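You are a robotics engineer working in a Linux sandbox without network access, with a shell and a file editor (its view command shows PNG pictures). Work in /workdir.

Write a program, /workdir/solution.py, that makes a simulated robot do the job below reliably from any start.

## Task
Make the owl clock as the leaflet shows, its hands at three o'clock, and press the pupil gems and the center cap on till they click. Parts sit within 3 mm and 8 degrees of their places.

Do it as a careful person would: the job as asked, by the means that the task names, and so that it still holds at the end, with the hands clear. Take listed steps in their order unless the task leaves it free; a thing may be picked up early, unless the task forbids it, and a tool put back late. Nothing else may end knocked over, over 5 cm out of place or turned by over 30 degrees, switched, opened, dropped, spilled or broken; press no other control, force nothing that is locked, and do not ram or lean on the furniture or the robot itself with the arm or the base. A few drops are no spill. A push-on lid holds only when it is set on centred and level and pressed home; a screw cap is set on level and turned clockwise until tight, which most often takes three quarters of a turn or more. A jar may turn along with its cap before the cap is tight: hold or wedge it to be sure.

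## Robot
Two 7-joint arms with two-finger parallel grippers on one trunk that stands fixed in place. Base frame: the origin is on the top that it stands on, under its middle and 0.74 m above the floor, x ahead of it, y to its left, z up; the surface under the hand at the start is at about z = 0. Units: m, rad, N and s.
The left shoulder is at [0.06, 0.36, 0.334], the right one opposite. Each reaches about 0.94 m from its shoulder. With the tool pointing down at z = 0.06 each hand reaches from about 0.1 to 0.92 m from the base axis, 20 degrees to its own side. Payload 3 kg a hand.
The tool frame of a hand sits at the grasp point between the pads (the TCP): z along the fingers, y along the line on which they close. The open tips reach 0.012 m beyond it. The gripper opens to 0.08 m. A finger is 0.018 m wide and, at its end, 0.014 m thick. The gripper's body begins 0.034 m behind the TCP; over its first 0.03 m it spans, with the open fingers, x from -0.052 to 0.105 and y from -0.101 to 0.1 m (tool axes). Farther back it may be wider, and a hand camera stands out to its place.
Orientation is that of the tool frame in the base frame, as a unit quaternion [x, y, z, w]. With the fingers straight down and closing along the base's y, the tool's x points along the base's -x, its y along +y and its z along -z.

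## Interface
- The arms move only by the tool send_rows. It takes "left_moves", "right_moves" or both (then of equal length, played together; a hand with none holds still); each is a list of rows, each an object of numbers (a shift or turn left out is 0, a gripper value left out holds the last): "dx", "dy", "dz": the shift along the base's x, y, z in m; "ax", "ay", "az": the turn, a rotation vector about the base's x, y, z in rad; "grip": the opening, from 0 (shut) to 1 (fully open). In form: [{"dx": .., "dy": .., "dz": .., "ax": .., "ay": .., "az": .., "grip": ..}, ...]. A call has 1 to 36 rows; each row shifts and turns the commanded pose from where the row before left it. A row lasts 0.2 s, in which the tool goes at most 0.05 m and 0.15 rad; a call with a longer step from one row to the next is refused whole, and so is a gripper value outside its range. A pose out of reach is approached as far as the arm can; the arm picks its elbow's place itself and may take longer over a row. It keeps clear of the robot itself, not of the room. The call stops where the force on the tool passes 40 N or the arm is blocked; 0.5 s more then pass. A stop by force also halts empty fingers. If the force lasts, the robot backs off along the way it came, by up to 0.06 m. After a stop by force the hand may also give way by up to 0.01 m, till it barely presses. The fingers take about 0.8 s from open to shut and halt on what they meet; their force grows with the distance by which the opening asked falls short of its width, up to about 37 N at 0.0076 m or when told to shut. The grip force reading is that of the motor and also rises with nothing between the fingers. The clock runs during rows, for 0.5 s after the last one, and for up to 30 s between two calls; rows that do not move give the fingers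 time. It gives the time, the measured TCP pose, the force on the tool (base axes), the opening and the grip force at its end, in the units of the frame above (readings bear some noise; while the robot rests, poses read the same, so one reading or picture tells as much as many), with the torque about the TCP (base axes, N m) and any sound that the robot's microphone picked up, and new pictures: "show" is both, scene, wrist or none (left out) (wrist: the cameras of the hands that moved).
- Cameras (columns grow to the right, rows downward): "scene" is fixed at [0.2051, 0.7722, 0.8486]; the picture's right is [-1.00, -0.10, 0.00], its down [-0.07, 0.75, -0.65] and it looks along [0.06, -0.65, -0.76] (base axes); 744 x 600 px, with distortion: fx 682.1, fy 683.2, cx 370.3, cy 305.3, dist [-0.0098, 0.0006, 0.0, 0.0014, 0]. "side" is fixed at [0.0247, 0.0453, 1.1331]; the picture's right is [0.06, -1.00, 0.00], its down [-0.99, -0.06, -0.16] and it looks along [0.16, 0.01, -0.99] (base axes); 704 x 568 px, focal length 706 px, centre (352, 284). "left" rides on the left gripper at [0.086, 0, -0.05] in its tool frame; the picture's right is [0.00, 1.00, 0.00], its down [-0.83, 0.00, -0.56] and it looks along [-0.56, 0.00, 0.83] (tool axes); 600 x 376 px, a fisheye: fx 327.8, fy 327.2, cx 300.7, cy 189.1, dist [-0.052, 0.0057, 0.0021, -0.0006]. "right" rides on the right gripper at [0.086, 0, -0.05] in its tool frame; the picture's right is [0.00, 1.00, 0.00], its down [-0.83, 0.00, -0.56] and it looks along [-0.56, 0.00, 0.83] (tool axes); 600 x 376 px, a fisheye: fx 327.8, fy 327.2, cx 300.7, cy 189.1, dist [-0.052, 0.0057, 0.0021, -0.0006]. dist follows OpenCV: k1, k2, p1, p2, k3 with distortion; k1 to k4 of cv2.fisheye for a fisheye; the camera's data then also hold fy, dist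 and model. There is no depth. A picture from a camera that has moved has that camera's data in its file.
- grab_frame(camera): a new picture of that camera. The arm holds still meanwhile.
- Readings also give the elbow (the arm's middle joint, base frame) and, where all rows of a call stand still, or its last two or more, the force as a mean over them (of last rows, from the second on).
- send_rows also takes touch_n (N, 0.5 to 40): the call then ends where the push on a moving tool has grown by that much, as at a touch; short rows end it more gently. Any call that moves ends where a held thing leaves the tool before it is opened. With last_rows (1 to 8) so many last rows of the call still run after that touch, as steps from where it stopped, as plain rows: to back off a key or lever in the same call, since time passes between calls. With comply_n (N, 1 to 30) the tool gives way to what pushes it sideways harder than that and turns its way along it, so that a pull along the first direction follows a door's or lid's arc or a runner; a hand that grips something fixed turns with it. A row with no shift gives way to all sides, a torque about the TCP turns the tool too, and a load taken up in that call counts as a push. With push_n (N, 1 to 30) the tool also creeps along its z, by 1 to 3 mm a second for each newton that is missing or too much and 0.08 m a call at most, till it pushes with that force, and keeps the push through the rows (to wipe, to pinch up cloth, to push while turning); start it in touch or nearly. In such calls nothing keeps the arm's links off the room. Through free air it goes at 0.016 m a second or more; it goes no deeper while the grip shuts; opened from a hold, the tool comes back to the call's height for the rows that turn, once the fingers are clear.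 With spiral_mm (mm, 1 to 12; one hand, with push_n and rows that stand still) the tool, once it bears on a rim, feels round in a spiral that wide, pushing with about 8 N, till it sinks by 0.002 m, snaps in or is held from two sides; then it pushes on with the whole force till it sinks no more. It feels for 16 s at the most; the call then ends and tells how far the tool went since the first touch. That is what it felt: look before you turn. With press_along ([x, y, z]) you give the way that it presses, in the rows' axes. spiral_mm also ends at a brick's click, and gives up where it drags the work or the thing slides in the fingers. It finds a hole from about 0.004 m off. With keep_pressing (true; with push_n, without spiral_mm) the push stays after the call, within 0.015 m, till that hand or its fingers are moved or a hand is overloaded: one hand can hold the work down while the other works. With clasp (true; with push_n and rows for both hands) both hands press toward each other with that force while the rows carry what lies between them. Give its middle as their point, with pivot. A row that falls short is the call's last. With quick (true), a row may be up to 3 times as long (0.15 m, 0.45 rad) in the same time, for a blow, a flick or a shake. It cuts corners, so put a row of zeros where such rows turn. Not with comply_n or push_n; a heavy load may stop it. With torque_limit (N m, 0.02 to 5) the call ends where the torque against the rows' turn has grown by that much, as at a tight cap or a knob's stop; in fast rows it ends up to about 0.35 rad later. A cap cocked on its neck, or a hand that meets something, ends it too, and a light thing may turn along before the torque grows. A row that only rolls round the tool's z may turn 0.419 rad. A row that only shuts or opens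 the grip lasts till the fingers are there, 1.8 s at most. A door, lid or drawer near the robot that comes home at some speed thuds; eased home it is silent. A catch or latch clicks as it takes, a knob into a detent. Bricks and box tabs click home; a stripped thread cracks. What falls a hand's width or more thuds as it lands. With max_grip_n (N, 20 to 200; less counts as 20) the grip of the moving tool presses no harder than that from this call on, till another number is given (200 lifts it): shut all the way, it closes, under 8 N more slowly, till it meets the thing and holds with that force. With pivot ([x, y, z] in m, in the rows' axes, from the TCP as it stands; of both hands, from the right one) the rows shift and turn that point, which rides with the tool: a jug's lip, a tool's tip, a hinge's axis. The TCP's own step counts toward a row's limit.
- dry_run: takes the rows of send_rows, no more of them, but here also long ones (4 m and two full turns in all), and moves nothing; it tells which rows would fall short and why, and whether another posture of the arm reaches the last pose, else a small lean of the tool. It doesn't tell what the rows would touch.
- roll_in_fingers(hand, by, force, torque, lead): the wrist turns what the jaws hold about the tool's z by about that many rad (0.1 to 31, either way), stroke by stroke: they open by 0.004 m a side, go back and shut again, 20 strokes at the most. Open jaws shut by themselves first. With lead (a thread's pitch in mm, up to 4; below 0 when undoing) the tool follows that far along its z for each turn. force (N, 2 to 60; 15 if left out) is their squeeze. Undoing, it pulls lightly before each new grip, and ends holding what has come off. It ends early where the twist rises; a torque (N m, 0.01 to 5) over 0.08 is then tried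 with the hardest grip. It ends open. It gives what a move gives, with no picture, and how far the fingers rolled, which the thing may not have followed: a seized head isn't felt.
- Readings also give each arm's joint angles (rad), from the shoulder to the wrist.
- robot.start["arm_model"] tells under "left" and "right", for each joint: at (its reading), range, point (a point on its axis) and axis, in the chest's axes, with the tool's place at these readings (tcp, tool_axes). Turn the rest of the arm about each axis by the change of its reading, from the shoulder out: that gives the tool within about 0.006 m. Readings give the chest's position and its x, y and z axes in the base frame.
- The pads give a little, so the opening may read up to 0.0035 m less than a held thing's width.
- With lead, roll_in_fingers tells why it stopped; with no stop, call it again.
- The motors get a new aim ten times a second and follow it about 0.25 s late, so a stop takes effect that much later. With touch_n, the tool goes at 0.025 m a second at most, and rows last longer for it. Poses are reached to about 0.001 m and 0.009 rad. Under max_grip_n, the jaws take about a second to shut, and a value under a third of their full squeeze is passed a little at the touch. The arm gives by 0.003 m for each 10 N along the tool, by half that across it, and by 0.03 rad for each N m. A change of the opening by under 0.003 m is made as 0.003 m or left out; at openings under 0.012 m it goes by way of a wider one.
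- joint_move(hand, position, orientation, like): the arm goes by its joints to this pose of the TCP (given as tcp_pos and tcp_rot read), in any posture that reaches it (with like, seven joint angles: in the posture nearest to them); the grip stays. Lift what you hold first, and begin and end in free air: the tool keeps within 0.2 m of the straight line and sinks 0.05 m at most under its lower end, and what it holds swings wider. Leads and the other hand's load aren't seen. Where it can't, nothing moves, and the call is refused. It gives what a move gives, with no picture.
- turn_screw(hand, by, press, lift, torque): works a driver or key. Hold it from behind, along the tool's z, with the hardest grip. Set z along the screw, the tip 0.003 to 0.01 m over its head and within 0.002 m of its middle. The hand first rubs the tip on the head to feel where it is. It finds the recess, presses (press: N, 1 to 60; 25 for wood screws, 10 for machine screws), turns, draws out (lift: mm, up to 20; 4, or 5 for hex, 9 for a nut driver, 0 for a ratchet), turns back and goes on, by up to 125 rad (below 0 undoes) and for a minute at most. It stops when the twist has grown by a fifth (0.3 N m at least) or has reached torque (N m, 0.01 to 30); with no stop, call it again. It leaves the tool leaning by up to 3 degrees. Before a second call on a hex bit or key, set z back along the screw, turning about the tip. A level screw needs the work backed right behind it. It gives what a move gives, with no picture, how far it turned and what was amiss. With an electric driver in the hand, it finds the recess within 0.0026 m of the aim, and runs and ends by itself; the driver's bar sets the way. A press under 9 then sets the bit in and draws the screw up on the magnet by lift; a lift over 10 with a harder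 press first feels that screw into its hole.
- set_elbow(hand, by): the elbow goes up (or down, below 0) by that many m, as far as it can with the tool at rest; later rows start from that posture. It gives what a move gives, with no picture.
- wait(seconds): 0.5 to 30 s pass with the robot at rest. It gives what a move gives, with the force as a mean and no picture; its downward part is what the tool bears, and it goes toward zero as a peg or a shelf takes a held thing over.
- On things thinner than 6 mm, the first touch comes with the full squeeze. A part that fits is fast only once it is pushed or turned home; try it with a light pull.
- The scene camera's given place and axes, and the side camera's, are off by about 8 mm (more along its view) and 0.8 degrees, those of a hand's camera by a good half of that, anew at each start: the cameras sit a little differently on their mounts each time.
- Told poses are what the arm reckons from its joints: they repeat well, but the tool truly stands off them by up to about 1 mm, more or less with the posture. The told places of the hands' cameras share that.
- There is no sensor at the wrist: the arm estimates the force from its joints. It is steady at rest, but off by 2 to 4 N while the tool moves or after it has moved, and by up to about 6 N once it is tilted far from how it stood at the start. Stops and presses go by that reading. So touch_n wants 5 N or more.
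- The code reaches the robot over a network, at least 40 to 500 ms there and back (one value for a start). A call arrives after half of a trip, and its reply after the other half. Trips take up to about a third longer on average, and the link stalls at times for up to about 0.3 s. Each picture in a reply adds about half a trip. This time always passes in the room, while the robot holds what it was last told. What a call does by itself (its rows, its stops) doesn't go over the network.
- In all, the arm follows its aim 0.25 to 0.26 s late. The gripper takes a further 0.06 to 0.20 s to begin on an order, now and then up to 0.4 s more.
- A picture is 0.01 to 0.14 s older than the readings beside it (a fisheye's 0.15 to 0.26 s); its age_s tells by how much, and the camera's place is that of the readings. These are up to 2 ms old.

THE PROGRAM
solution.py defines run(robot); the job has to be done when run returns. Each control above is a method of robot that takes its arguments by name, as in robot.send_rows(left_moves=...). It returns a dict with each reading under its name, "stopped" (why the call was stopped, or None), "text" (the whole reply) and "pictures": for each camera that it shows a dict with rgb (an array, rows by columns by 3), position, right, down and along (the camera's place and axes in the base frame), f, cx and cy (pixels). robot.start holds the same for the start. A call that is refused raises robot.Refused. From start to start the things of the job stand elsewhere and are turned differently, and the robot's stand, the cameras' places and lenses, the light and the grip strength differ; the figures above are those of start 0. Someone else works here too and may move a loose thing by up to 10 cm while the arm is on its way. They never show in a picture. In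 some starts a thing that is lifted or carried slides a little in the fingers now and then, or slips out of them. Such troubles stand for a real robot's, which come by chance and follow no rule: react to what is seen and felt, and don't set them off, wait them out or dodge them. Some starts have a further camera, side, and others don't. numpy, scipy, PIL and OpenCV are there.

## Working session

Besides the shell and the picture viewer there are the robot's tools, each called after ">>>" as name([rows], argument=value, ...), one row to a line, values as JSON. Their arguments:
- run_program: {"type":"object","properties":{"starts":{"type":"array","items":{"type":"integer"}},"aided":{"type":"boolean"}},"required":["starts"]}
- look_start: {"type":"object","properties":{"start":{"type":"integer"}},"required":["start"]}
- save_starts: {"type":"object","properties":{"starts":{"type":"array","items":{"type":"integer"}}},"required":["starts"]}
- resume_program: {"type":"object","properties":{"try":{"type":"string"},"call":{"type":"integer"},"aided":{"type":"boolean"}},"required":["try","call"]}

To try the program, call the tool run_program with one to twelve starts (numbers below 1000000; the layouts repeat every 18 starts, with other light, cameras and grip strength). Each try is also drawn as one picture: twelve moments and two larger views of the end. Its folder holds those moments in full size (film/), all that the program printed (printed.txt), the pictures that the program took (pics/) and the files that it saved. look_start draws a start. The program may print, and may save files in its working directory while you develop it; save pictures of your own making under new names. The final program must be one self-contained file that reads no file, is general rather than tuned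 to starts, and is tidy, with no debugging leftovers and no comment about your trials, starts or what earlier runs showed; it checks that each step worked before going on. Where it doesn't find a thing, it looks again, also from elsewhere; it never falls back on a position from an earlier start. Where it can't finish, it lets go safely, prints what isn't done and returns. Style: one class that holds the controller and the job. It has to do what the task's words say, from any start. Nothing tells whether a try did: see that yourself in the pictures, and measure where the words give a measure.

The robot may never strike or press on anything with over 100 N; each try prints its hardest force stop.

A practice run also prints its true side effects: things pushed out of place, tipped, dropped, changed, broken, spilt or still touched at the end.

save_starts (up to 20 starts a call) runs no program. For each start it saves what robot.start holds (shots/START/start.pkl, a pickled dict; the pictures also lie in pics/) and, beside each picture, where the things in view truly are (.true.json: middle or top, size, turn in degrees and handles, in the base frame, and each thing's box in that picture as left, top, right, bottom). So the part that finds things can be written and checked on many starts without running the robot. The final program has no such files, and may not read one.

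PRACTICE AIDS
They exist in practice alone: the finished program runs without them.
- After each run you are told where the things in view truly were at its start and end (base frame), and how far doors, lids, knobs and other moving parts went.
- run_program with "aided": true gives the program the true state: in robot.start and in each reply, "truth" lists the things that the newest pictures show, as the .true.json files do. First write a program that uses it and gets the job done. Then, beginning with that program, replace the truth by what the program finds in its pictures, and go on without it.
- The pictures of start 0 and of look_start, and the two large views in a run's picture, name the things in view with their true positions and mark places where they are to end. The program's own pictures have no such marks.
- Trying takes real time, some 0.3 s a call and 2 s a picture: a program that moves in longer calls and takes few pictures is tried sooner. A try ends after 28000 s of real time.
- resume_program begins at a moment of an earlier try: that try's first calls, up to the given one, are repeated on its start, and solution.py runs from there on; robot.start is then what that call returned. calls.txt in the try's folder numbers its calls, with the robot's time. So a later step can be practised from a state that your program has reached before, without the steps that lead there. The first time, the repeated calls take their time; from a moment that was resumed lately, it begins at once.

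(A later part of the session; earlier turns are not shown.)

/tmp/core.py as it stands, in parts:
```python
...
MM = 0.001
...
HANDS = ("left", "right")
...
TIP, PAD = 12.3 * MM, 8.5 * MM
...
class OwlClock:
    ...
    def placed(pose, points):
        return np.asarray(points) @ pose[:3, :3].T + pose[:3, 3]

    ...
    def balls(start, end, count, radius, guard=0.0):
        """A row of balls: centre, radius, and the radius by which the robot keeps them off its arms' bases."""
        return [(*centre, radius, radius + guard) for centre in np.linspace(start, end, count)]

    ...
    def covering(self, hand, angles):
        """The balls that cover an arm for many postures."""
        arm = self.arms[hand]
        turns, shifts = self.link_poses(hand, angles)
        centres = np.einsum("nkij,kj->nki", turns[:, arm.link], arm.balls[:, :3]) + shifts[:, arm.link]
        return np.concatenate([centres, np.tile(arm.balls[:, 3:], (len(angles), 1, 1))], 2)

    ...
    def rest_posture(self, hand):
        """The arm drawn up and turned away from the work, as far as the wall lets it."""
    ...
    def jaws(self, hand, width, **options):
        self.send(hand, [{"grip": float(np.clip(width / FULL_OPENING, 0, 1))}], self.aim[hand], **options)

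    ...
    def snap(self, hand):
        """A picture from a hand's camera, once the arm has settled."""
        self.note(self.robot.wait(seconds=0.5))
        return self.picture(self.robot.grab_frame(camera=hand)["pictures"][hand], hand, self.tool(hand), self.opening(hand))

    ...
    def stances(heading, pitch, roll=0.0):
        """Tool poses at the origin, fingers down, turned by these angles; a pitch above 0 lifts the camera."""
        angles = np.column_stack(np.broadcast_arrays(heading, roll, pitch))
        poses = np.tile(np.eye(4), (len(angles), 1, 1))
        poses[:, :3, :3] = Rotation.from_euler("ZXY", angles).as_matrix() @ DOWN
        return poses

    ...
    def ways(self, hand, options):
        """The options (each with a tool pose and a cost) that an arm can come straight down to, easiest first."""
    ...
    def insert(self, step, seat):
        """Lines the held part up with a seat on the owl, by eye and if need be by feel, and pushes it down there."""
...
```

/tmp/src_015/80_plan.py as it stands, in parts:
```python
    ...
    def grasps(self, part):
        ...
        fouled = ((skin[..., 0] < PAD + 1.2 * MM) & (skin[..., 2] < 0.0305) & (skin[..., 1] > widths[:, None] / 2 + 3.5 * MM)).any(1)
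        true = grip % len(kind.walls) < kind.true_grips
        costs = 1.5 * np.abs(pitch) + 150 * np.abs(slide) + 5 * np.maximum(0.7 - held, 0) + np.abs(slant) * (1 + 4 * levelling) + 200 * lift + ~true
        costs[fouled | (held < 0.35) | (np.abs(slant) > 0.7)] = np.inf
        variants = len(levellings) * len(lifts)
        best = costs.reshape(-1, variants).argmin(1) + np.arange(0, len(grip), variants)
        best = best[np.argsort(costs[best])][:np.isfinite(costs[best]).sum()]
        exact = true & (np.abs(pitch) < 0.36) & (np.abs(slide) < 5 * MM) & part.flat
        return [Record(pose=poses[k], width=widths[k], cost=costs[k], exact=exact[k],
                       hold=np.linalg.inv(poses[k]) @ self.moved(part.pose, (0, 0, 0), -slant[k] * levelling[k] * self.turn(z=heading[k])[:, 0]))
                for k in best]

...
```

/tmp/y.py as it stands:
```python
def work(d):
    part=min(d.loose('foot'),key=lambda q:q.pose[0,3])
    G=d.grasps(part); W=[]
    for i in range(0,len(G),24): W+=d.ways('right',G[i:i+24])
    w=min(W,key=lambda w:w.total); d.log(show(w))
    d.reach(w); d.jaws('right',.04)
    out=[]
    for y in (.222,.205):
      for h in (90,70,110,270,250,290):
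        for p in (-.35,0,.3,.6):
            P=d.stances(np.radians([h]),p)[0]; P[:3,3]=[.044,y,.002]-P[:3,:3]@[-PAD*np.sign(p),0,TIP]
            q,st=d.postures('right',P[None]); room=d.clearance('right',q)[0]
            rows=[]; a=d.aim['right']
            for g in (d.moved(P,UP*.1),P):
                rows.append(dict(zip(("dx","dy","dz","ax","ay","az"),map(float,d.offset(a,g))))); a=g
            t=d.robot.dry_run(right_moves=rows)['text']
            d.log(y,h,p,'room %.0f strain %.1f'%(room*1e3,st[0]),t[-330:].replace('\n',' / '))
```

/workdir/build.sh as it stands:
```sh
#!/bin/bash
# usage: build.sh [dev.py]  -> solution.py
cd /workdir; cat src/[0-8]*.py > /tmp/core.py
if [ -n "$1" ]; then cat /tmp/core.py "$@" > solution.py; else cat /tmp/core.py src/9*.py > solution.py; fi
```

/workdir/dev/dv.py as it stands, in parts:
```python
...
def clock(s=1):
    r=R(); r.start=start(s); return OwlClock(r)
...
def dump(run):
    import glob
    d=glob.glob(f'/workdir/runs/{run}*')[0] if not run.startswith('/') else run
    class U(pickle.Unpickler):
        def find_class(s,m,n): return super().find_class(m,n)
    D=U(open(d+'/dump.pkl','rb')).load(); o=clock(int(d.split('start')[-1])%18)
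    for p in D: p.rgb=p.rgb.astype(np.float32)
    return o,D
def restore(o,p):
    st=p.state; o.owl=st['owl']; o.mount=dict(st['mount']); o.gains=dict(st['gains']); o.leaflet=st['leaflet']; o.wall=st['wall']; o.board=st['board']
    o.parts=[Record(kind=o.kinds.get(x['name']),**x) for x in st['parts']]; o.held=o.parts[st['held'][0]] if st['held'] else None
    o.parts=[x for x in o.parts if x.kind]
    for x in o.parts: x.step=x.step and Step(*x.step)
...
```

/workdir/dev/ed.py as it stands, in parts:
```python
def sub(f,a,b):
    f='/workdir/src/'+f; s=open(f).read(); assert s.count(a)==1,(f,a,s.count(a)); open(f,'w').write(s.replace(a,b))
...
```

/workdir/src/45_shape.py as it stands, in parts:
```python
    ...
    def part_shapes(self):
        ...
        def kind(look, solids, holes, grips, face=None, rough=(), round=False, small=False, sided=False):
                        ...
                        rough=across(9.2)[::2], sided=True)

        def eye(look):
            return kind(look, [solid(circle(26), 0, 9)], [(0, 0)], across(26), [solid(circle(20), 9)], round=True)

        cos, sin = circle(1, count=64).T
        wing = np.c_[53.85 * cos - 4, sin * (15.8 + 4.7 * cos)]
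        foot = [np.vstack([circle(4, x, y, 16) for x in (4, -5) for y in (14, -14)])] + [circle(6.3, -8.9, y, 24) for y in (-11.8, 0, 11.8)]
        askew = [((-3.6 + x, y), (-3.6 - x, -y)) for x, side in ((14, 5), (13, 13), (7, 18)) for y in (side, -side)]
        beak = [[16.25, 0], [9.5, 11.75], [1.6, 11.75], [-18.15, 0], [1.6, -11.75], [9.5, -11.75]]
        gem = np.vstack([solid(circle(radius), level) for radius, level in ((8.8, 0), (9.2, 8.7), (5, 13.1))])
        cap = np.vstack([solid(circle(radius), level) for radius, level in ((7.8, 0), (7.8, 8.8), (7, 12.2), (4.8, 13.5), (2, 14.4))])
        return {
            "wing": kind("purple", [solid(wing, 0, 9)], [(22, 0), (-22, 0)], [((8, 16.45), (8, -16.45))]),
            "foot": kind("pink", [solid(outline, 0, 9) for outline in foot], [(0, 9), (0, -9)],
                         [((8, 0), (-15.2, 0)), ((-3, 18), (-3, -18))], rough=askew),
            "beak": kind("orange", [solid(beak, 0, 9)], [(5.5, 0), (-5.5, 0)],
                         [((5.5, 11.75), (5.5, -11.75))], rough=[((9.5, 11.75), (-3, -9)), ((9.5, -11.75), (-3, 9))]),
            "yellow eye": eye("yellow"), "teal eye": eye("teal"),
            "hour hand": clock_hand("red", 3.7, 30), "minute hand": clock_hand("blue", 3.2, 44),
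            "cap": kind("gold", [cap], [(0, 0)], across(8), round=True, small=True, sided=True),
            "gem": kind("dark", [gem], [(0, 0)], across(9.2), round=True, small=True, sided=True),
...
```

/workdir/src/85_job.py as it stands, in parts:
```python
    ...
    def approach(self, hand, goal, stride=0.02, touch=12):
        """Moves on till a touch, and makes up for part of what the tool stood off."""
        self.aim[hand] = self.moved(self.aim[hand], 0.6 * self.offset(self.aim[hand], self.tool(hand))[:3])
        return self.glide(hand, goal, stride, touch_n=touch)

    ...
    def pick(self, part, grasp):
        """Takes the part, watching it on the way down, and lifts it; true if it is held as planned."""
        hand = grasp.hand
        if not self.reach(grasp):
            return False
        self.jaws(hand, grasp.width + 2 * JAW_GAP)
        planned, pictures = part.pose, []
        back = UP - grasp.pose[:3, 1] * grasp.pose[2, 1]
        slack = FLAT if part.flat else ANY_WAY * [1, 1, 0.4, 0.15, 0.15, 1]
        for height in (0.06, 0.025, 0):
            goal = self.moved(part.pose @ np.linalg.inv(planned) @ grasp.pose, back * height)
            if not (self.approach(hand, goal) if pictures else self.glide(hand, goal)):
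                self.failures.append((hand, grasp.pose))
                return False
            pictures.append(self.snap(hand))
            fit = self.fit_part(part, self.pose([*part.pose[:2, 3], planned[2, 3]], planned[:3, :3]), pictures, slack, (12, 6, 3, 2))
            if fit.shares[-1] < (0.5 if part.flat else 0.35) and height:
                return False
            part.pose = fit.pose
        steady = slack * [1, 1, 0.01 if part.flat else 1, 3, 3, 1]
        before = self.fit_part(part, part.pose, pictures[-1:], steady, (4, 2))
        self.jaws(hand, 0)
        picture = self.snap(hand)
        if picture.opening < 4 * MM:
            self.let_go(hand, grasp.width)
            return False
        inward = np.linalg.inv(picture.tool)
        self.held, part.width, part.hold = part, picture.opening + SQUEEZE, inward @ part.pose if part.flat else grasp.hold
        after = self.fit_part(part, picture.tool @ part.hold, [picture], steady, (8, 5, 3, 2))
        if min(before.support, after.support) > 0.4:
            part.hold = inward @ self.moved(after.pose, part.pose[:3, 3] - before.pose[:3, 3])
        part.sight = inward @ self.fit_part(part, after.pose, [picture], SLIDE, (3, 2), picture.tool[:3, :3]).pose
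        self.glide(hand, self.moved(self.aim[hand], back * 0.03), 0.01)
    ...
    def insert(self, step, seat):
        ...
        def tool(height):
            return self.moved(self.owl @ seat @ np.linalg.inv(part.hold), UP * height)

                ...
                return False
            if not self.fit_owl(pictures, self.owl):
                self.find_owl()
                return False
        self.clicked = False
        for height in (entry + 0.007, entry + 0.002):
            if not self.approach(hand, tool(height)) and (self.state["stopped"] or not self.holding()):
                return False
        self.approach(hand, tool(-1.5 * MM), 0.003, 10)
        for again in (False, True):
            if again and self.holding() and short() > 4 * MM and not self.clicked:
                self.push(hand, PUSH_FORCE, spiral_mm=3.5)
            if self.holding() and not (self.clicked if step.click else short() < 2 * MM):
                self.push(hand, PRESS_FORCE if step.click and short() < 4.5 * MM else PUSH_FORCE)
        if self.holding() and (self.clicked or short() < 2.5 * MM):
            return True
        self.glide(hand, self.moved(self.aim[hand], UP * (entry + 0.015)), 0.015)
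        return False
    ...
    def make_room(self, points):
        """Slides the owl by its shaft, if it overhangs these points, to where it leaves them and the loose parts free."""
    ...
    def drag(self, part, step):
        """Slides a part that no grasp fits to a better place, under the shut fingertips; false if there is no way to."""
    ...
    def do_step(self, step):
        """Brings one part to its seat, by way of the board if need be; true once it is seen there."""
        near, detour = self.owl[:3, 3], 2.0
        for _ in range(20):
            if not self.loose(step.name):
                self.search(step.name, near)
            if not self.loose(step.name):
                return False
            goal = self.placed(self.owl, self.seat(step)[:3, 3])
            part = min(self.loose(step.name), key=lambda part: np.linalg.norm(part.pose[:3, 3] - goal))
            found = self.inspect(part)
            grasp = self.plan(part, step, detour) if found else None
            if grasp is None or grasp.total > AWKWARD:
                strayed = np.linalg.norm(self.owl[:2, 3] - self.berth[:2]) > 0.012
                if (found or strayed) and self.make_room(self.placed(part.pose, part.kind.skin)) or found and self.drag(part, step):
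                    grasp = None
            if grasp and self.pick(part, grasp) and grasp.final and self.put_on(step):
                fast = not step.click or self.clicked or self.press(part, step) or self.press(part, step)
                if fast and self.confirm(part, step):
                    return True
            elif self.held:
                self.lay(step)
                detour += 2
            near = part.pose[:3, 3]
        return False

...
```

```bash
cd /workdir && grep -v SHORT runs/024_start105/log.txt | grep " 0.222 \(90\|70\|110\) " | sed -E 's/^ *[0-9]+ #[0-9]+ //; s/(strain [^ ]+).*every row is in reach.*/\1 OK/; s/right hand would fall short//; s/the arm would meet//g; s/another posture of the arm reaches the last pose/OTHER/; s/no clear posture[^\/]*/NONE/' | cut -c1-110; grep "way(" runs/024_start105/log.txt | cut -c1-150; python3 - <<'E'
import sys; sys.path.insert(0,'/workdir/dev')
from dv import *
o=clock(15)
q=np.array([1.15, 0.483, 0.475, 2.285, 0.489, 0.072, -0.468]); idle=np.array([-1.237, -0.602, 0.033, 2.602, 0.024, 1.138, -1.592])
B=o.covering('right',q[None])[0]; L=o.arms['right'].link
mast=np.array(o.balls((0, 0, 0.12), (-0.13, 0, 0.83), 16, 0.026)+o.balls((0.05, 0, 0.088), (-0.08, 0, 0.088), 5, 0.028))
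around=np.vstack([o.arms['left'].base,o.covering('left',idle[None])[0]])
for b,l in zip(B,L):
    if l>=2: print(l,b[:4].round(3),'mast %.0f'%(1e3*(np.linalg.norm(mast[:,:3]-b[:3],axis=1)-mast[:,3]-b[3]).min()),'other %.0f'%(1e3*(np.linalg.norm(around[:,:3]-b[:3],axis=1)-around[:,3]-b[4]).min()))
print(o.arms['right'].range.T)
E
```

```text
0.222 90 -0.35 room 25 strain 2.2 : row 2 (row 2:  the robot's body; short by 0.075 m and 0.0 rad; NONE
0.222 90 0 room 6 strain inf : row 1, 2 (row 1:  the other arm; short by 0.002 m and 0.07 rad; NONE
0.222 90 0.3 room -32 strain inf : row 1, 2 (row 1:  the other arm; short by 0.004 m and 0.367 rad; NONE
0.222 90 0.6 room -95 strain inf : row 1, 2 (row 1:  the other arm; short by 0.003 m and 0.663 rad; NONE
0.222 70 -0.35 room 0 strain inf : row 2 (row 2:  the robot's body; short by 0.076 m and 0.0 rad; NONE
0.222 70 0 room -18 strain inf : row 1, 2 (row 1:  the other arm; short by 0.002 m and 0.157 rad; NONE
0.222 70 0.3 room -32 strain inf : row 1, 2 (row 1:  the other arm; short by 0.005 m and 0.454 rad; NONE
0.222 70 0.6 room -83 strain inf : row 1, 2 (row 1:  the other arm; short by 0.004 m and 0.733 rad; NONE
0.222 110 -0.35 room 11 strain inf : row 2 (row 2:  the robot's body; short by 0.076 m and 0.0 rad; NONE
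0.222 110 0 room -8 strain inf : row 1, 2 (row 1:  the other arm; short by 0.002 m and 0.175 rad; NONE
0.222 110 0.3 room -23 strain inf : row 1, 2 (row 1:  the other arm; short by 0.003 m and 0.471 rad; NONE
0.222 110 0.6 room -56 strain inf : row 1, 2 (row 1:  the other arm; short by 0.004 m and 0.75 rad; NONE
 252 #0 way(right  tot5.0 g2.2 w30 at[ 47. 221.  16.] z[0.0, 0.15, -0.99] yaw89)
2 [ 0.08 -0.32  0.42  0.06] mast 259 other 426
2 [ 0.09 -0.29  0.48  0.06] mast 242 other 380
2 [ 0.11 -0.26  0.55  0.06] mast 229 other 343
2 [ 0.12 -0.23  0.61  0.06] mast 221 other 314
2 [ 0.17 -0.15  0.57  0.06] mast 204 other 262
2 [ 0.11 -0.15  0.58  0.06] mast 161 other 242
2 [ 0.06 -0.15  0.59  0.06] mast 125 other 229
4 [ 0.11 -0.06  0.58  0.06] mast 117 other 156
4 [ 0.1  -0.03  0.52  0.06] mast 84 other 135
4 [ 0.08 -0.    0.45  0.06] mast 56 other 134
4 [0.07 0.03 0.39 0.04] mast 48 other 152
4 [0.06 0.05 0.33 0.04] mast 36 other 157
4 [0.04 0.08 0.27 0.04] mast 35 other 163
5 [0.1  0.05 0.24 0.05] mast 56 other 175
5 [0.04 0.08 0.27 0.05] mast 30 other 150
5 [-0.01  0.11  0.3   0.05] mast 36 other 119
5 [0.09 0.15 0.29 0.05] mast 115 other 73
6 [0.08 0.17 0.25 0.05] mast 123 other 77
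6 [0.07 0.18 0.21 0.05] mast 128 other 65
6 [0.12 0.2  0.14 0.04] mast 158 other 45
6 [0.09 0.2  0.15 0.04] mast 152 other 36
6 [0.06 0.2  0.16 0.04] mast 150 other 35
6 [0.02 0.2  0.17 0.04] mast 142 other 41
6 [-0.01  0.2   0.18  0.04] mast 140 other 54
6 [0.06 0.14 0.18 0.02] mast 103 other 144
6 [0.05 0.13 0.15 0.02] mast 90 other 148
6 [0.05 0.12 0.12 0.02] mast 71 other 156
[[-2.86 -1.73 -2.86  0.1  -2.86 -0.58 -3.65]
 [ 2.86  1.73  2.86  3.04  2.86  3.12  2.08]]
```

```bash
cd /workdir && cat > /tmp/t.py <<'E'
import sys,time; sys.path.insert(0,'/workdir/dev')
from dv import *
o,D=dump('021_start105')
p=D[33]; restore(o,p)
o.state=dict(o.state); 
for h in HANDS: o.state[h+'_joint angles']=o.rest_posture(h)
H=np.arange(240,340,6)
print('    ',' '.join('%4d'%h for h in H))
for hand in HANDS:
  for pitch in (.5,.6,.7,.8,.9,1.0):
    P=o.stances(np.radians(H),pitch); P[:,:3,3]=[.046,.220,.002]-P[:,:3,:3]@[-PAD,0,TIP]
    best=np.full(len(H),99.)
    for rep in range(3):
        for w in o.ways(hand,[Record(pose=x,cost=0,k=k) for k,x in enumerate(P)]): best[w.k]=min(best[w.k],w.total)
    print(hand[0],pitch,' '.join('%4.1f'%b if b<99 else '   -' for b in best))
E
python3 /tmp/t.py
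```

```text
      240  246  252  258  264  270  276  282  288  294  300  306  312  318  324  330  336
l 0.5    -    -    -    -    -    -    -    -    -    -    -    -    -    -    -    -    -
l 0.6    -    -    -    -    -    -    -    -    -    -    -    -    -    -    -    -    -
l 0.7    -    -    -    -    -    -    -    -    -    -    -    -    -    -    -    -    -
l 0.8    -    -    -    -    -    -  3.0  2.2    -    -    -    -    -    -    -    -    -
l 0.9    -    -    -    -    -    -    -    -  2.8  1.7  1.0  1.7  2.5    -    -    -    -
l 1.0    -    -    -    -    -    -    -    -    -  2.5  1.0  1.0  1.8  2.6    -    -    -
r 0.5    -    -    -    -    -    -    -    -    -    -    -    -    -    -    -    -    -
r 0.6    -    -    -    -    -    -    -  3.6    -  3.1  3.1    -    -    -    -    -    -
r 0.7    -  3.5    -    -    -  3.4  3.0  2.9  2.7  2.5    -  3.3    -    -    -    -    -
r 0.8    -    -    -    -    -    -  4.1  3.1  2.5  1.8  2.8  2.9  3.5    -    -    -    -
r 0.9    -    -    -    -    -    -    -    -  4.8  2.5  2.5  2.5  3.0    -    -    -    -
r 1.0    -    -    -    -    -    -    -    -    -    -  4.8  4.6  3.0  2.9    -    -    -
```

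```bash
cd /workdir && sed -n 385p runs/021_start107/log.txt; cat > /tmp/e.py <<'E'
import sys,re; sys.path.insert(0,'dev')
from ed import *
s=open('src/85_job.py').read()
s=re.sub(r'(?ms)^    def drag\(.*?(?=^    # ---)','',s); open('src/85_job.py','w').write(s)
sub('85_job.py','''                if (found or strayed) and self.make_room(self.placed(part.pose, part.kind.skin)) or found and self.drag(part, step):
                    grasp = None
''','''                if (found or strayed) and self.make_room(self.placed(part.pose, part.kind.skin)):
                    grasp = None
''')
sub('85_job.py','''        self.jaws(hand, 0)
        picture = self.snap(hand)
        if picture.opening < 4 * MM:
''','''        self.jaws(hand, 0 if grasp.true else grasp.width - 6 * MM)
        picture = self.snap(hand)
        if picture.opening < (4 * MM if grasp.true else grasp.width - 4.5 * MM):
''')
sub('85_job.py','''"""Takes the part, watching it on the way down, and lifts it; true if it is held as planned."""''',
'''"""Takes the part, watching it on the way down, and lifts it; true if it is held as planned.

        A rough grip isn't shut all the way: a part that doesn't stay in it is then only turned, not shot away.
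        """''')
sub('80_plan.py','cost=costs[k], exact=exact[k],','cost=costs[k], true=true[k], exact=exact[k],')
sub('45_shape.py','''askew = [((-3.6 + x, y), (-3.6 - x, -y)) for x, side in ((14, 5), (13, 13), (7, 18)) for y in (side, -side)]''',
'''askew = [((-3.1 + x, y), (-3.1 - x, -y)) for x, side in ((13.5, 5), (11.6, 15.4), (8.8, 17.5), (4.7, 18.6)) for y in (side, -side)]''')
sub('45_shape.py','''[((8, 16.45), (8, -16.45))]),''','''[((8, 16.45), (8, -16.45))],
                         rough=[((-16, 14.4), (-16, -14.4)), ((28, 15), (28, -15))]),''')
sub('85_job.py','''        self.approach(hand, tool(-1.5 * MM), 0.003, 10)
''','''        if self.approach(hand, tool(3.5 * MM), 0.003, 10):
            self.approach(hand, tool(-1.5 * MM), 0.0015, 10)
''')
E
python3 /tmp/e.py; python3 - <<'E'
open('/tmp/y.py','w').write('COUNT=2\n')
E
python3 dev/resume.py 021_start105 33 /tmp/y.py
```

```text
 685 #490    REPLY send_rows stopped in row 11 (left hand): the force on the tool passed its limit at 40 N (the reading 
```

>>> resume_program(try="021_start105", call=134)

```text
start 105: the program ran to its end; ended at 517 s after 144 calls; force stops 0; side effects: none; picture: runs/025_start105/film.png
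truly, at the start (base frame, m): owl clock body middle [0.325, 0.08, 0.036], turned -90.0 degrees; owl wing middle [0.42, 0.359, 0.014], turned -17.0 degrees; yellow eye disc middle [0.442, -0.082, 0.014], turned -137.0 degrees; owl foot middle [0.253, 0.346, 0.014], turned -94.0 degrees; owl wing middle [0.402, -0.236, 0.014], turned 37.0 degrees; teal eye disc middle [0.373, 0.219, 0.014], turned -72.0 degrees; owl foot middle [0.047, 0.22, 0.005], turned 69.0 degrees; owl beak middle [0.357, -0.064, 0.014], turned -115.0 degrees; hour hand middle [0.236, -0.07, 0.014], turned -90.0 degrees; minute hand middle [0.167, -0.1, 0.014], turned 134.0 degrees; pupil gem middle [0.284, 0.23, 0.016], turned 180.0 degrees; pupil gem middle [0.31, 0.28, 0.016], turned -90.0 degrees; center cap middle [0.32, -0.125, 0.016], turned -90.0 degrees; owl clock leaflet middle [0.603, 0.07, 0.133], turned -90.0 degrees; beige project board middle [0.325, 0.08, 0.005], turned -90.0 degrees
truly, at the end (base frame, m): owl clock body middle [0.324, 0.082, 0.036], turned -90.0 degrees; owl wing middle [0.299, 0.158, 0.039], turned -92.0 degrees; yellow eye disc middle [0.442, -0.082, 0.014], turned -137.0 degrees; owl foot middle [0.213, 0.111, 0.039], turned -90.0 degrees; owl wing middle [0.301, 0.007, 0.039], turned -88.0 degrees; teal eye disc middle [0.373, 0.219, 0.014], turned -72.0 degrees; owl foot middle [0.214, 0.052, 0.039], turned -89.0 degrees; owl beak middle [0.357, -0.064, 0.014], turned -115.0 degrees; hour hand middle [0.236, -0.07, 0.014], turned -90.0 degrees; minute hand middle [0.167, -0.1, 0.014], turned 134.0 degrees; pupil gem middle [0.284, 0.23, 0.016], turned 180.0 degrees; pupil gem middle [0.31, 0.28, 0.016], turned -90.0 degrees; center cap middle [0.32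, -0.125, 0.016], turned -90.0 degrees; beige project board middle [0.325, 0.08, 0.005], turned -90.0 degrees; owl clock leaflet middle [0.603, 0.07, 0.133], turned -90.0 degrees
```

```bash
cd /workdir && grep "PLAN\|PICK\|LAY\|grip\|PUT_ON\|FELL\|REFUSED\|INSERT" runs/025_start105/log.txt | sed 's/  */ /g' | cut -c1-170
```

```text
 262 #6 PLAN foot[ 44. 222.5 0.4] h159 l0 -> way(right False tot4.9 g2.2 w29 at[ 47. 221. 16.] z[0.0, 0.15, -0.99] yaw90)
 279 #11 send r True grip z114.6 [ 0. -0. -0.4] [-0.1 -0.1 0.2] F[-2.1 -0.8 -0.6] w38.4
 281 #12 FELL right [1.431, 0.426, 0.15, 2.208, -0.173, 0.367, 0.152] [-1.237, -0.599, 0.033, 2.597, 0.023, 1.145, -1.59] room 23 time_s: 280.7 / left_tcp_pos: [0.191, 0.
 281 #12 PICK foot[ 44. 222.5 0.4] h159 l0 -> False
 298 #21 PLAN foot[ 44.9 221.8 0.5] h159 l0 -> way(left False tot5.1 g3.8 w39 at[ 50. 217. 19.] z[-0.42, 0.66, -0.62] yaw-58)
 318 #27 send l True grip z114.8 [-0.2 -0.2 -0.2] [ 0.1 -0.1 0.2] F[ 3.5 -0.7 1.1] w48.3
 332 #37 send l True grip z19.0 [ 0.1 -0.3 0.1] [ 0.1 -0.1 0.2] F[1. 0.8 2.2] w37.2
 338 #41 PICK foot[ 44.2 222.4 0.5] h159 l0 -> True
 359 #53 send l True grip z27.7 [-0.2 0. 0. ] [0. 0. 0.] F[1.6 2.8 1.3] w48.3
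 360 #54 LAY foot -> None
 375 #63 PLAN foot[257. 347.1 9. ] h-4 l0 -> way(right True tot3.6 g2.0 w36 at[255. 347. 26.] z[-0.34, 0.02, -0.94] yaw176)
 400 #70 send r True grip z114.9 [ 0. 0.2 -0.1] [-0.2 0. -0.1] F[-2.2 -0.7 0.8] w46.4
 414 #80 send r True grip z25.4 [ 0.1 -0.4 -0.1] [-0.2 0.1 -0.1] F[-2.6 -0.9 0.4] w34.6
 419 #84 PICK foot[257.7 346.6 8.7] h-4 l0 -> True
 440 #96 INSERT foot -> True
 443 #98 send r True grip z50.9 [0.2 0.4 0.1] [ 0.1 -0.3 -0.2] F[-3.4 -0.4 -0.6] w45.6
 444 #99 PUT_ON foot -> True
 458 #108 PLAN foot[329. 344.2 8.9] h-99 l0 -> way(right True tot1.6 g1.4 w23 at[330. 348. 25.] z[-0.29, 0.05, -0.96] yaw-9)
 467 #110 send r True grip z115.3 [-0.1 0.2 0.3] [-0.1 -0.2 0.1] F[-1.9 -0.8 -2.1] w33.4
 481 #120 send r True grip z25.7 [-0.4 -0. 0.2] [-0.1 -0.2 0.1] F[-1.5 -1.7 0.8] w22.0
 487 #124 PICK foot[329.2 344.3 9. ] h-99 l0 -> True
 488 #126 REFUSED joint_move it found no way there; nothing moved 
 510 #139 INSERT foot -> True
 513 #141 send r True grip z53.7 [-0.1 0. -0.1] [-0.1 0.1 -0. ] F[-2.6 0.8 0.2] w32.7
 514 #142 FELL right [1.075, 0.218, 0.147, 2.461, -0.161, 0.661, -0.211] [-1.241, -0.602, 0.035, 2.602, 0.024, 1.138, -1.59] room 75 time_s: 514.5 / left_tcp_pos: [0.1909
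 514 #142 PUT_ON foot -> True
```

```bash
cd /workdir; ./build.sh dev/log.py
```

```text
(no output)
```

>>> run_program(starts=[109,110,111,112,113,114,115,116,117])

```text
start 109: the program ran to its end; ended at 821 s after 683 calls; force stops 0; side effects: none; picture: runs/026_start109/film.png
truly, at the start (base frame, m): owl clock body middle [0.325, -0.02, 0.036], turned -90.0 degrees; owl wing middle [0.297, 0.234, 0.014], turned 104.0 degrees; yellow eye disc middle [0.4, -0.195, 0.014], turned -90.0 degrees; owl foot middle [0.127, 0.018, 0.005], turned 95.0 degrees; owl wing middle [0.379, -0.282, 0.014], turned -105.0 degrees; teal eye disc middle [0.4, 0.155, 0.014], turned -90.0 degrees; owl foot middle [0.188, 0.272, 0.014], turned -166.0 degrees; owl beak middle [0.319, -0.17, 0.014], turned -70.0 degrees; hour hand middle [0.153, -0.195, 0.006], turned 85.0 degrees; minute hand middle [0.254, -0.289, 0.014], turned -172.0 degrees; pupil gem middle [0.31, 0.125, 0.016], turned -90.0 degrees; pupil gem middle [0.273, 0.148, 0.016], turned 120.0 degrees; center cap middle [0.348, -0.212, 0.016], turned -173.0 degrees; owl clock leaflet middle [0.595, -0.02, 0.133], turned -90.0 degrees
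truly, at the end (base frame, m): owl clock body middle [0.326, -0.02, 0.036], turned -90.0 degrees; owl wing middle [0.302, 0.056, 0.039], turned -92.0 degrees; yellow eye disc middle [0.401, 0.014, 0.039], turned -36.0 degrees; owl foot middle [0.215, 0.011, 0.039], turned -91.0 degrees; owl wing middle [0.301, -0.095, 0.039], turned -88.0 degrees; teal eye disc middle [0.4, -0.053, 0.039], turned -97.0 degrees; owl foot middle [0.215, -0.049, 0.039], turned -90.0 degrees; owl beak middle [0.362, -0.019, 0.039], turned -90.0 degrees; hour hand middle [0.291, -0.03, 0.04], turned 180.0 degrees; minute hand middle [0.309, -0.019, 0.049], turned -90.0 degrees; pupil gem middle [0.4, 0.015, 0.05], turned -159.0 degrees; pupil gem middle [0.4, -0.053, 0.05], turned 22.0 degrees; center cap middle [0.291, -0.019, 0.061], turned -96.0 degrees
The owl clock is made.

start 110: the program ran to its end; ended at 892 s after 599 calls; force stops 0; side effects: none; picture: runs/026_start110/film.png
truly, at the start (base frame, m): owl clock body middle [0.325, -0.02, 0.036], turned -90.0 degrees; owl wing middle [0.41, 0.304, 0.014], turned 81.0 degrees; yellow eye disc middle [0.424, -0.212, 0.014], turned -73.0 degrees; owl foot middle [0.167, 0.212, 0.014], turned 143.0 degrees; owl wing middle [0.298, -0.348, 0.014], turned 53.0 degrees; teal eye disc middle [0.432, 0.159, 0.014], turned -172.0 degrees; owl foot middle [0.159, 0.094, 0.012], turned 19.0 degrees; owl beak middle [0.355, -0.183, 0.014], turned 40.0 degrees; hour hand middle [0.119, -0.113, 0.005], turned -23.0 degrees; minute hand middle [0.212, -0.249, 0.014], turned -113.0 degrees; pupil gem middle [0.285, 0.109, 0.016], turned 163.0 degrees; pupil gem middle [0.305, 0.148, 0.016], turned -166.0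 degrees; center cap middle [0.32, -0.225, 0.016], turned -90.0 degrees; owl clock leaflet middle [0.595, -0.02, 0.133], turned -90.0 degrees; beige project board middle [0.325, -0.02, 0.005], turned -90.0 degrees
truly, at the end (base frame, m): owl clock body middle [0.325, -0.02, 0.036], turned -91.0 degrees; owl wing middle [0.301, 0.056, 0.039], turned -93.0 degrees; yellow eye disc middle [0.399, 0.013, 0.039], turned -31.0 degrees; owl foot middle [0.214, 0.012, 0.039], turned -91.0 degrees; owl wing middle [0.299, -0.095, 0.039], turned -89.0 degrees; teal eye disc middle [0.399, -0.054, 0.039], turned 126.0 degrees; owl foot middle [0.213, -0.048, 0.039], turned -91.0 degrees; owl beak middle [0.362, -0.019, 0.039], turned -91.0 degrees; hour hand middle [0.29, -0.029, 0.04], turned 179.0 degrees; minute hand middle [0.308, -0.02, 0.049], turned -93.0 degrees; pupil gem middle [0.399, 0.014, 0.05], turned 110.0 degrees; pupil gem middle [0.399, -0.054, 0.05], turned 127.0 degrees; center cap middle [0.29, -0.019, 0.061], turned -23.0 degrees
The owl clock is made.

start 111: the program ran to its end; ended at 852 s after 600 calls; force stops 0; side effects: none; picture: runs/026_start111/film.png
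truly, at the start (base frame, m): owl clock body middle [0.325, -0.02, 0.036], turned -90.0 degrees; owl wing middle [0.288, 0.295, 0.014], turned 133.0 degrees; yellow eye disc middle [0.395, -0.177, 0.014], turned -85.0 degrees; owl foot middle [0.166, -0.074, 0.014], turned -21.0 degrees; owl wing middle [0.422, -0.324, 0.014], turned -171.0 degrees; teal eye disc middle [0.442, 0.173, 0.014], turned 99.0 degrees; owl foot middle [0.261, 0.212, 0.014], turned 134.0 degrees; owl beak middle [0.319, -0.17, 0.014], turned -70.0 degrees; hour hand middle [0.223, -0.14, 0.014], turned -108.0 degrees; minute hand middle [0.245, -0.309, 0.014], turned -13.0 degrees; pupil gem middle [0.29, 0.121, 0.016], turned -76.0 degrees; pupil gem middle [0.31, 0.18, 0.016], turned -90.0 degrees; center cap middle [0.375, -0.234, 0.016], turned 45.0 degrees; owl clock leaflet middle [0.599, 0.059, 0.133], turned -90.0 degrees; beige project board middle [0.325, -0.02, 0.005], turned -90.0 degrees
truly, at the end (base frame, m): owl clock body middle [0.324, -0.021, 0.036], turned -90.0 degrees; owl wing middle [0.299, 0.054, 0.039], turned -92.0 degrees; yellow eye disc middle [0.398, 0.013, 0.039], turned -45.0 degrees; owl foot middle [0.213, 0.008, 0.039], turned -90.0 degrees; owl wing middle [0.299, -0.097, 0.039], turned -88.0 degrees; teal eye disc middle [0.399, -0.055, 0.039], turned 49.0 degrees; owl foot middle [0.213, -0.052, 0.039], turned -90.0 degrees; owl beak middle [0.36, -0.021, 0.039], turned -89.0 degrees; hour hand middle [0.289, -0.032, 0.04], turned -179.0 degrees; minute hand middle [0.306, -0.021, 0.049], turned -89.0 degrees; pupil gem middle [0.398, 0.013, 0.05], turned -146.0 degrees; pupil gem middle [0.398, -0.055, 0.05], turned -167.0 degrees; center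 cap middle [0.289, -0.021, 0.061], turned 111.0 degrees
The owl clock is made.

start 112: the program ran to its end; ended at 941 s after 653 calls; force stops 0; side effects: none; picture: runs/026_start112/film.png
truly, at the start (base frame, m): owl clock body middle [0.325, -0.02, 0.036], turned -90.0 degrees; owl wing middle [0.382, 0.271, 0.014], turned -48.0 degrees; yellow eye disc middle [0.43, -0.177, 0.014], turned 34.0 degrees; owl foot middle [0.162, -0.124, 0.013], turned -169.0 degrees; owl wing middle [0.374, -0.35, 0.014], turned 171.0 degrees; teal eye disc middle [0.375, 0.12, 0.014], turned -65.0 degrees; owl foot middle [0.199, 0.189, 0.014], turned -123.0 degrees; owl beak middle [0.319, -0.171, 0.014], turned -70.0 degrees; hour hand middle [0.206, -0.167, 0.014], turned -98.0 degrees; minute hand middle [0.172, -0.223, 0.014], turned 173.0 degrees; pupil gem middle [0.276, 0.098, 0.016], turned -41.0 degrees; pupil gem middle [0.311, 0.134, 0.016], turned 86.0 degrees; center cap middle [0.32, -0.225, 0.016], turned -90.0 degrees; owl clock leaflet middle [0.595, -0.02, 0.133], turned -90.0 degrees; beige project board middle [0.325, -0.02, 0.005], turned -90.0 degrees
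truly, at the end (base frame, m): owl clock body middle [0.323, -0.02, 0.036], turned -90.0 degrees; owl wing middle [0.298, 0.056, 0.039], turned -92.0 degrees; yellow eye disc middle [0.397, 0.014, 0.039], turned 74.0 degrees; owl foot middle [0.211, -0.05, 0.039], turned -90.0 degrees; owl wing middle [0.298, -0.095, 0.039], turned -88.0 degrees; teal eye disc middle [0.397, -0.053, 0.039], turned -68.0 degrees; owl foot middle [0.212, 0.011, 0.039], turned -91.0 degrees; owl beak middle [0.359, -0.02, 0.039], turned -90.0 degrees; hour hand middle [0.288, -0.031, 0.04], turned -180.0 degrees; minute hand middle [0.305, -0.019, 0.049], turned -89.0 degrees; pupil gem middle [0.397, -0.054, 0.05], turned -112.0 degrees; pupil gem middle [0.397, 0.014, 0.05], turned 48.0 degrees; center cap middle [0.288, -0.02, 0.061], turned -15.0 degrees
The owl clock is made.

start 113: the program ran to its end; ended at 834 s after 467 calls; force stops 0; side effects: none; picture: runs/026_start113/film.png
truly, at the start (base frame, m): owl clock body middle [0.325, 0.08, 0.036], turned -90.0 degrees; owl wing middle [0.439, 0.335, 0.014], turned 89.0 degrees; yellow eye disc middle [0.429, -0.072, 0.014], turned 125.0 degrees; owl foot middle [0.035, 0.223, 0.005], turned -54.0 degrees; owl wing middle [0.377, -0.233, 0.014], turned -157.0 degrees; teal eye disc middle [0.424, 0.256, 0.014], turned -7.0 degrees; owl foot middle [0.138, 0.24, 0.005], turned -41.0 degrees; owl beak middle [0.362, -0.114, 0.014], turned 178.0 degrees; hour hand middle [0.178, -0.049, 0.014], turned 102.0 degrees; minute hand middle [0.153, -0.135, 0.01], turned 50.0 degrees; pupil gem middle [0.31, 0.225, 0.016], turned -90.0 degrees; pupil gem middle [0.272, 0.269, 0.016], turned 77.0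 degrees; center cap middle [0.32, -0.125, 0.016], turned -90.0 degrees; owl clock leaflet middle [0.596, 0.064, 0.133], turned -90.0 degrees; beige project board middle [0.325, 0.08, 0.005], turned -90.0 degrees
truly, at the end (base frame, m): owl clock body middle [0.28, 0.105, 0.036], turned -96.0 degrees; owl wing middle [0.263, 0.182, 0.039], turned -98.0 degrees; yellow eye disc middle [0.429, -0.072, 0.014], turned 125.0 degrees; owl foot middle [0.166, 0.086, 0.039], turned -96.0 degrees; owl wing middle [0.247, 0.033, 0.039], turned -94.0 degrees; teal eye disc middle [0.424, 0.256, 0.014], turned -7.0 degrees; owl foot middle [0.172, 0.146, 0.039], turned -96.0 degrees; owl beak middle [0.362, -0.115, 0.014], turned 178.0 degrees; hour hand middle [0.178, -0.049, 0.014], turned 102.0 degrees; minute hand middle [0.152, -0.135, 0.01], turned 50.0 degrees; pupil gem middle [0.31, 0.225, 0.016], turned -90.0 degrees; pupil gem middle [0.272, 0.269, 0.016], turned 77.0 degrees; center cap middle [0.32, -0.125, 0.016], turned -90.0 degrees
Not done: beak, yellow eye, teal eye, gem, gem, hour hand, minute hand, cap

start 114: the program ran to its end; ended at 1197 s after 829 calls; force stops 0; side effects: none; picture: runs/026_start114/film.png
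truly, at the start (base frame, m): owl clock body middle [0.325, -0.02, 0.036], turned -90.0 degrees; owl wing middle [0.337, 0.29, 0.014], turned 0.0 degrees; yellow eye disc middle [0.435, -0.222, 0.014], turned -13.0 degrees; owl foot middle [0.246, 0.315, 0.012], turned -162.0 degrees; owl wing middle [0.416, -0.35, 0.014], turned -26.0 degrees; teal eye disc middle [0.405, 0.186, 0.014], turned 83.0 degrees; owl foot middle [0.174, 0.247, 0.014], turned 30.0 degrees; owl beak middle [0.319, -0.17, 0.014], turned -70.0 degrees; hour hand middle [0.127, -0.138, 0.005], turned -124.0 degrees; minute hand middle [0.08, -0.247, 0.005], turned 117.0 degrees; pupil gem middle [0.305, 0.099, 0.016], turned -19.0 degrees; pupil gem middle [0.274, 0.159, 0.016], turned 126.0 degrees; center cap middle [0.336, -0.233, 0.016], turned -49.0 degrees; owl clock leaflet middle [0.595, -0.02, 0.133], turned -90.0 degrees; beige project board middle [0.325, -0.02, 0.005], turned -90.0 degrees
truly, at the end (base frame, m): owl clock body middle [0.325, -0.016, 0.036], turned -90.0 degrees; owl wing middle [0.3, 0.06, 0.039], turned -92.0 degrees; yellow eye disc middle [0.4, 0.018, 0.039], turned 16.0 degrees; owl foot middle [0.214, -0.046, 0.039], turned -90.0 degrees; owl wing middle [0.301, -0.091, 0.039], turned -88.0 degrees; teal eye disc middle [0.399, -0.05, 0.039], turned -1.0 degrees; owl foot middle [0.214, 0.014, 0.039], turned -90.0 degrees; owl beak middle [0.362, -0.016, 0.039], turned -90.0 degrees; hour hand middle [0.29, -0.026, 0.04], turned -180.0 degrees; minute hand middle [0.08, -0.247, 0.005], turned 117.0 degrees; pupil gem middle [0.399, 0.018, 0.05], turned 33.0 degrees; pupil gem middle [0.399, -0.05, 0.05], turned 69.0 degrees; center cap middle [0.336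, -0.233, 0.016], turned -49.0 degrees
Not done: minute hand, cap

start 115: the program ran to its end; ended at 927 s after 708 calls; force stops 0; side effects: none; picture: runs/026_start115/film.png
truly, at the start (base frame, m): owl clock body middle [0.325, -0.02, 0.036], turned -90.0 degrees; owl wing middle [0.379, 0.315, 0.013], turned 158.0 degrees; yellow eye disc middle [0.448, -0.215, 0.014], turned 29.0 degrees; owl foot middle [0.235, 0.276, 0.014], turned -142.0 degrees; owl wing middle [0.338, -0.336, 0.014], turned 106.0 degrees; teal eye disc middle [0.371, 0.144, 0.014], turned 154.0 degrees; owl foot middle [0.166, 0.231, 0.014], turned -33.0 degrees; owl beak middle [0.408, -0.141, 0.014], turned 93.0 degrees; hour hand middle [0.154, -0.147, 0.01], turned 64.0 degrees; minute hand middle [0.171, -0.24, 0.014], turned 17.0 degrees; pupil gem middle [0.295, 0.143, 0.016], turned 147.0 degrees; pupil gem middle [0.31, 0.18, 0.016], turned -90.0 degrees; center cap middle [0.32, -0.225, 0.016], turned -90.0 degrees; owl clock leaflet middle [0.595, -0.02, 0.133], turned -90.0 degrees; beige project board middle [0.325, -0.02, 0.005], turned -90.0 degrees
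truly, at the end (base frame, m): owl clock body middle [0.322, -0.025, 0.036], turned -91.0 degrees; owl wing middle [0.299, 0.051, 0.039], turned -93.0 degrees; yellow eye disc middle [0.397, 0.008, 0.039], turned 46.0 degrees; owl foot middle [0.211, -0.052, 0.039], turned -91.0 degrees; owl wing middle [0.296, -0.1, 0.039], turned -89.0 degrees; teal eye disc middle [0.396, -0.059, 0.039], turned 141.0 degrees; owl foot middle [0.212, 0.007, 0.039], turned -91.0 degrees; owl beak middle [0.359, -0.025, 0.039], turned -91.0 degrees; hour hand middle [0.288, -0.034, 0.04], turned 179.0 degrees; minute hand middle [0.305, -0.024, 0.049], turned -91.0 degrees; pupil gem middle [0.397, 0.008, 0.05], turned 82.0 degrees; pupil gem middle [0.396, -0.06, 0.05], turned -164.0 degrees; center cap middle [0.288, -0.024, 0.061], turned -24.0 degrees
The owl clock is made.

start 116: the program ran to its end; ended at 1115 s after 902 calls; force stops 0; side effects: none; picture: runs/026_start116/film.png
truly, at the start (base frame, m): owl clock body middle [0.325, -0.02, 0.036], turned -90.0 degrees; owl wing middle [0.297, 0.316, 0.013], turned -12.0 degrees; yellow eye disc middle [0.4, -0.195, 0.014], turned -90.0 degrees; owl foot middle [0.129, 0.107, 0.005], turned -78.0 degrees; owl wing middle [0.347, -0.338, 0.014], turned 125.0 degrees; teal eye disc middle [0.414, 0.199, 0.014], turned -63.0 degrees; owl foot middle [0.208, 0.27, 0.014], turned 65.0 degrees; owl beak middle [0.465, -0.172, 0.014], turned 128.0 degrees; hour hand middle [0.152, -0.177, 0.01], turned 71.0 degrees; minute hand middle [0.163, -0.245, 0.013], turned -153.0 degrees; pupil gem middle [0.294, 0.116, 0.016], turned -169.0 degrees; pupil gem middle [0.278, 0.154, 0.016], turned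 -126.0 degrees; center cap middle [0.32, -0.225, 0.016], turned -90.0 degrees; owl clock leaflet middle [0.599, -0.025, 0.133], turned -90.0 degrees
truly, at the end (base frame, m): owl clock body middle [0.28, 0.02, 0.036], turned -92.0 degrees; owl wing middle [0.257, 0.095, 0.044], turned -96.0 degrees; yellow eye disc middle [0.355, 0.052, 0.039], turned -100.0 degrees; owl foot middle [0.169, 0.054, 0.039], turned -92.0 degrees; owl wing middle [0.252, -0.054, 0.039], turned -90.0 degrees; teal eye disc middle [0.353, -0.016, 0.039], turned -152.0 degrees; owl foot middle [0.167, -0.006, 0.039], turned -92.0 degrees; owl beak middle [0.316, 0.018, 0.039], turned -92.0 degrees; hour hand middle [0.244, 0.011, 0.04], turned 176.0 degrees; minute hand middle [0.263, 0.021, 0.049], turned -92.0 degrees; pupil gem middle [0.355, 0.052, 0.05], turned -101.0 degrees; pupil gem middle [0.353, -0.016, 0.05], turned 142.0 degrees; center cap middle [0.245, 0.021, 0.061], turned 68.0 degrees
Not done: wing

start 117: the program ran to its end; ended at 1025 s after 650 calls; force stops 1, the hardest at 40 N; side effects: none; picture: runs/026_start117/film.png
truly, at the start (base frame, m): owl clock body middle [0.325, 0.08, 0.036], turned -90.0 degrees; owl wing middle [0.424, 0.394, 0.014], turned -29.0 degrees; yellow eye disc middle [0.394, -0.074, 0.014], turned 6.0 degrees; owl foot middle [0.262, 0.204, 0.014], turned 14.0 degrees; owl wing middle [0.417, -0.181, 0.014], turned -6.0 degrees; teal eye disc middle [0.39, 0.217, 0.014], turned -166.0 degrees; owl foot middle [0.137, 0.205, 0.005], turned 138.0 degrees; owl beak middle [0.319, -0.071, 0.014], turned -70.0 degrees; hour hand middle [0.164, -0.053, 0.014], turned 105.0 degrees; minute hand middle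 [0.077, -0.094, 0.005], turned 40.0 degrees; pupil gem middle [0.31, 0.225, 0.016], turned -90.0 degrees; pupil gem middle [0.303, 0.304, 0.016], turned 38.0 degrees; center cap middle [0.32, -0.125, 0.016], turned -90.0 degrees; owl clock leaflet middle [0.6, 0.077, 0.133], turned -91.0 degrees; beige project board middle [0.325, 0.08, 0.005], turned -90.0 degrees
truly, at the end (base frame, m): owl clock body middle [0.325, 0.079, 0.036], turned -89.0 degrees; owl wing middle [0.299, 0.154, 0.039], turned -91.0 degrees; yellow eye disc middle [0.399, 0.115, 0.039], turned 51.0 degrees; owl foot middle [0.213, 0.107, 0.039], turned -89.0 degrees; owl wing middle [0.301, 0.003, 0.039], turned -87.0 degrees; teal eye disc middle [0.4, 0.047, 0.039], turned 178.0 degrees; owl foot middle [0.214, 0.048, 0.039], turned -89.0 degrees; owl beak middle [0.361, 0.08, 0.039], turned -89.0 degrees; hour hand middle [0.29, 0.069, 0.04], turned -178.0 degrees; minute hand middle [0.308, 0.079, 0.049], turned -89.0 degrees; pupil gem middle [0.399, 0.115, 0.05], turned -146.0 degrees; pupil gem middle [0.4, 0.047, 0.05], turned 152.0 degrees; center cap middle [0.29, 0.079, 0.061], turned -57.0 degrees
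The owl clock is made.
```

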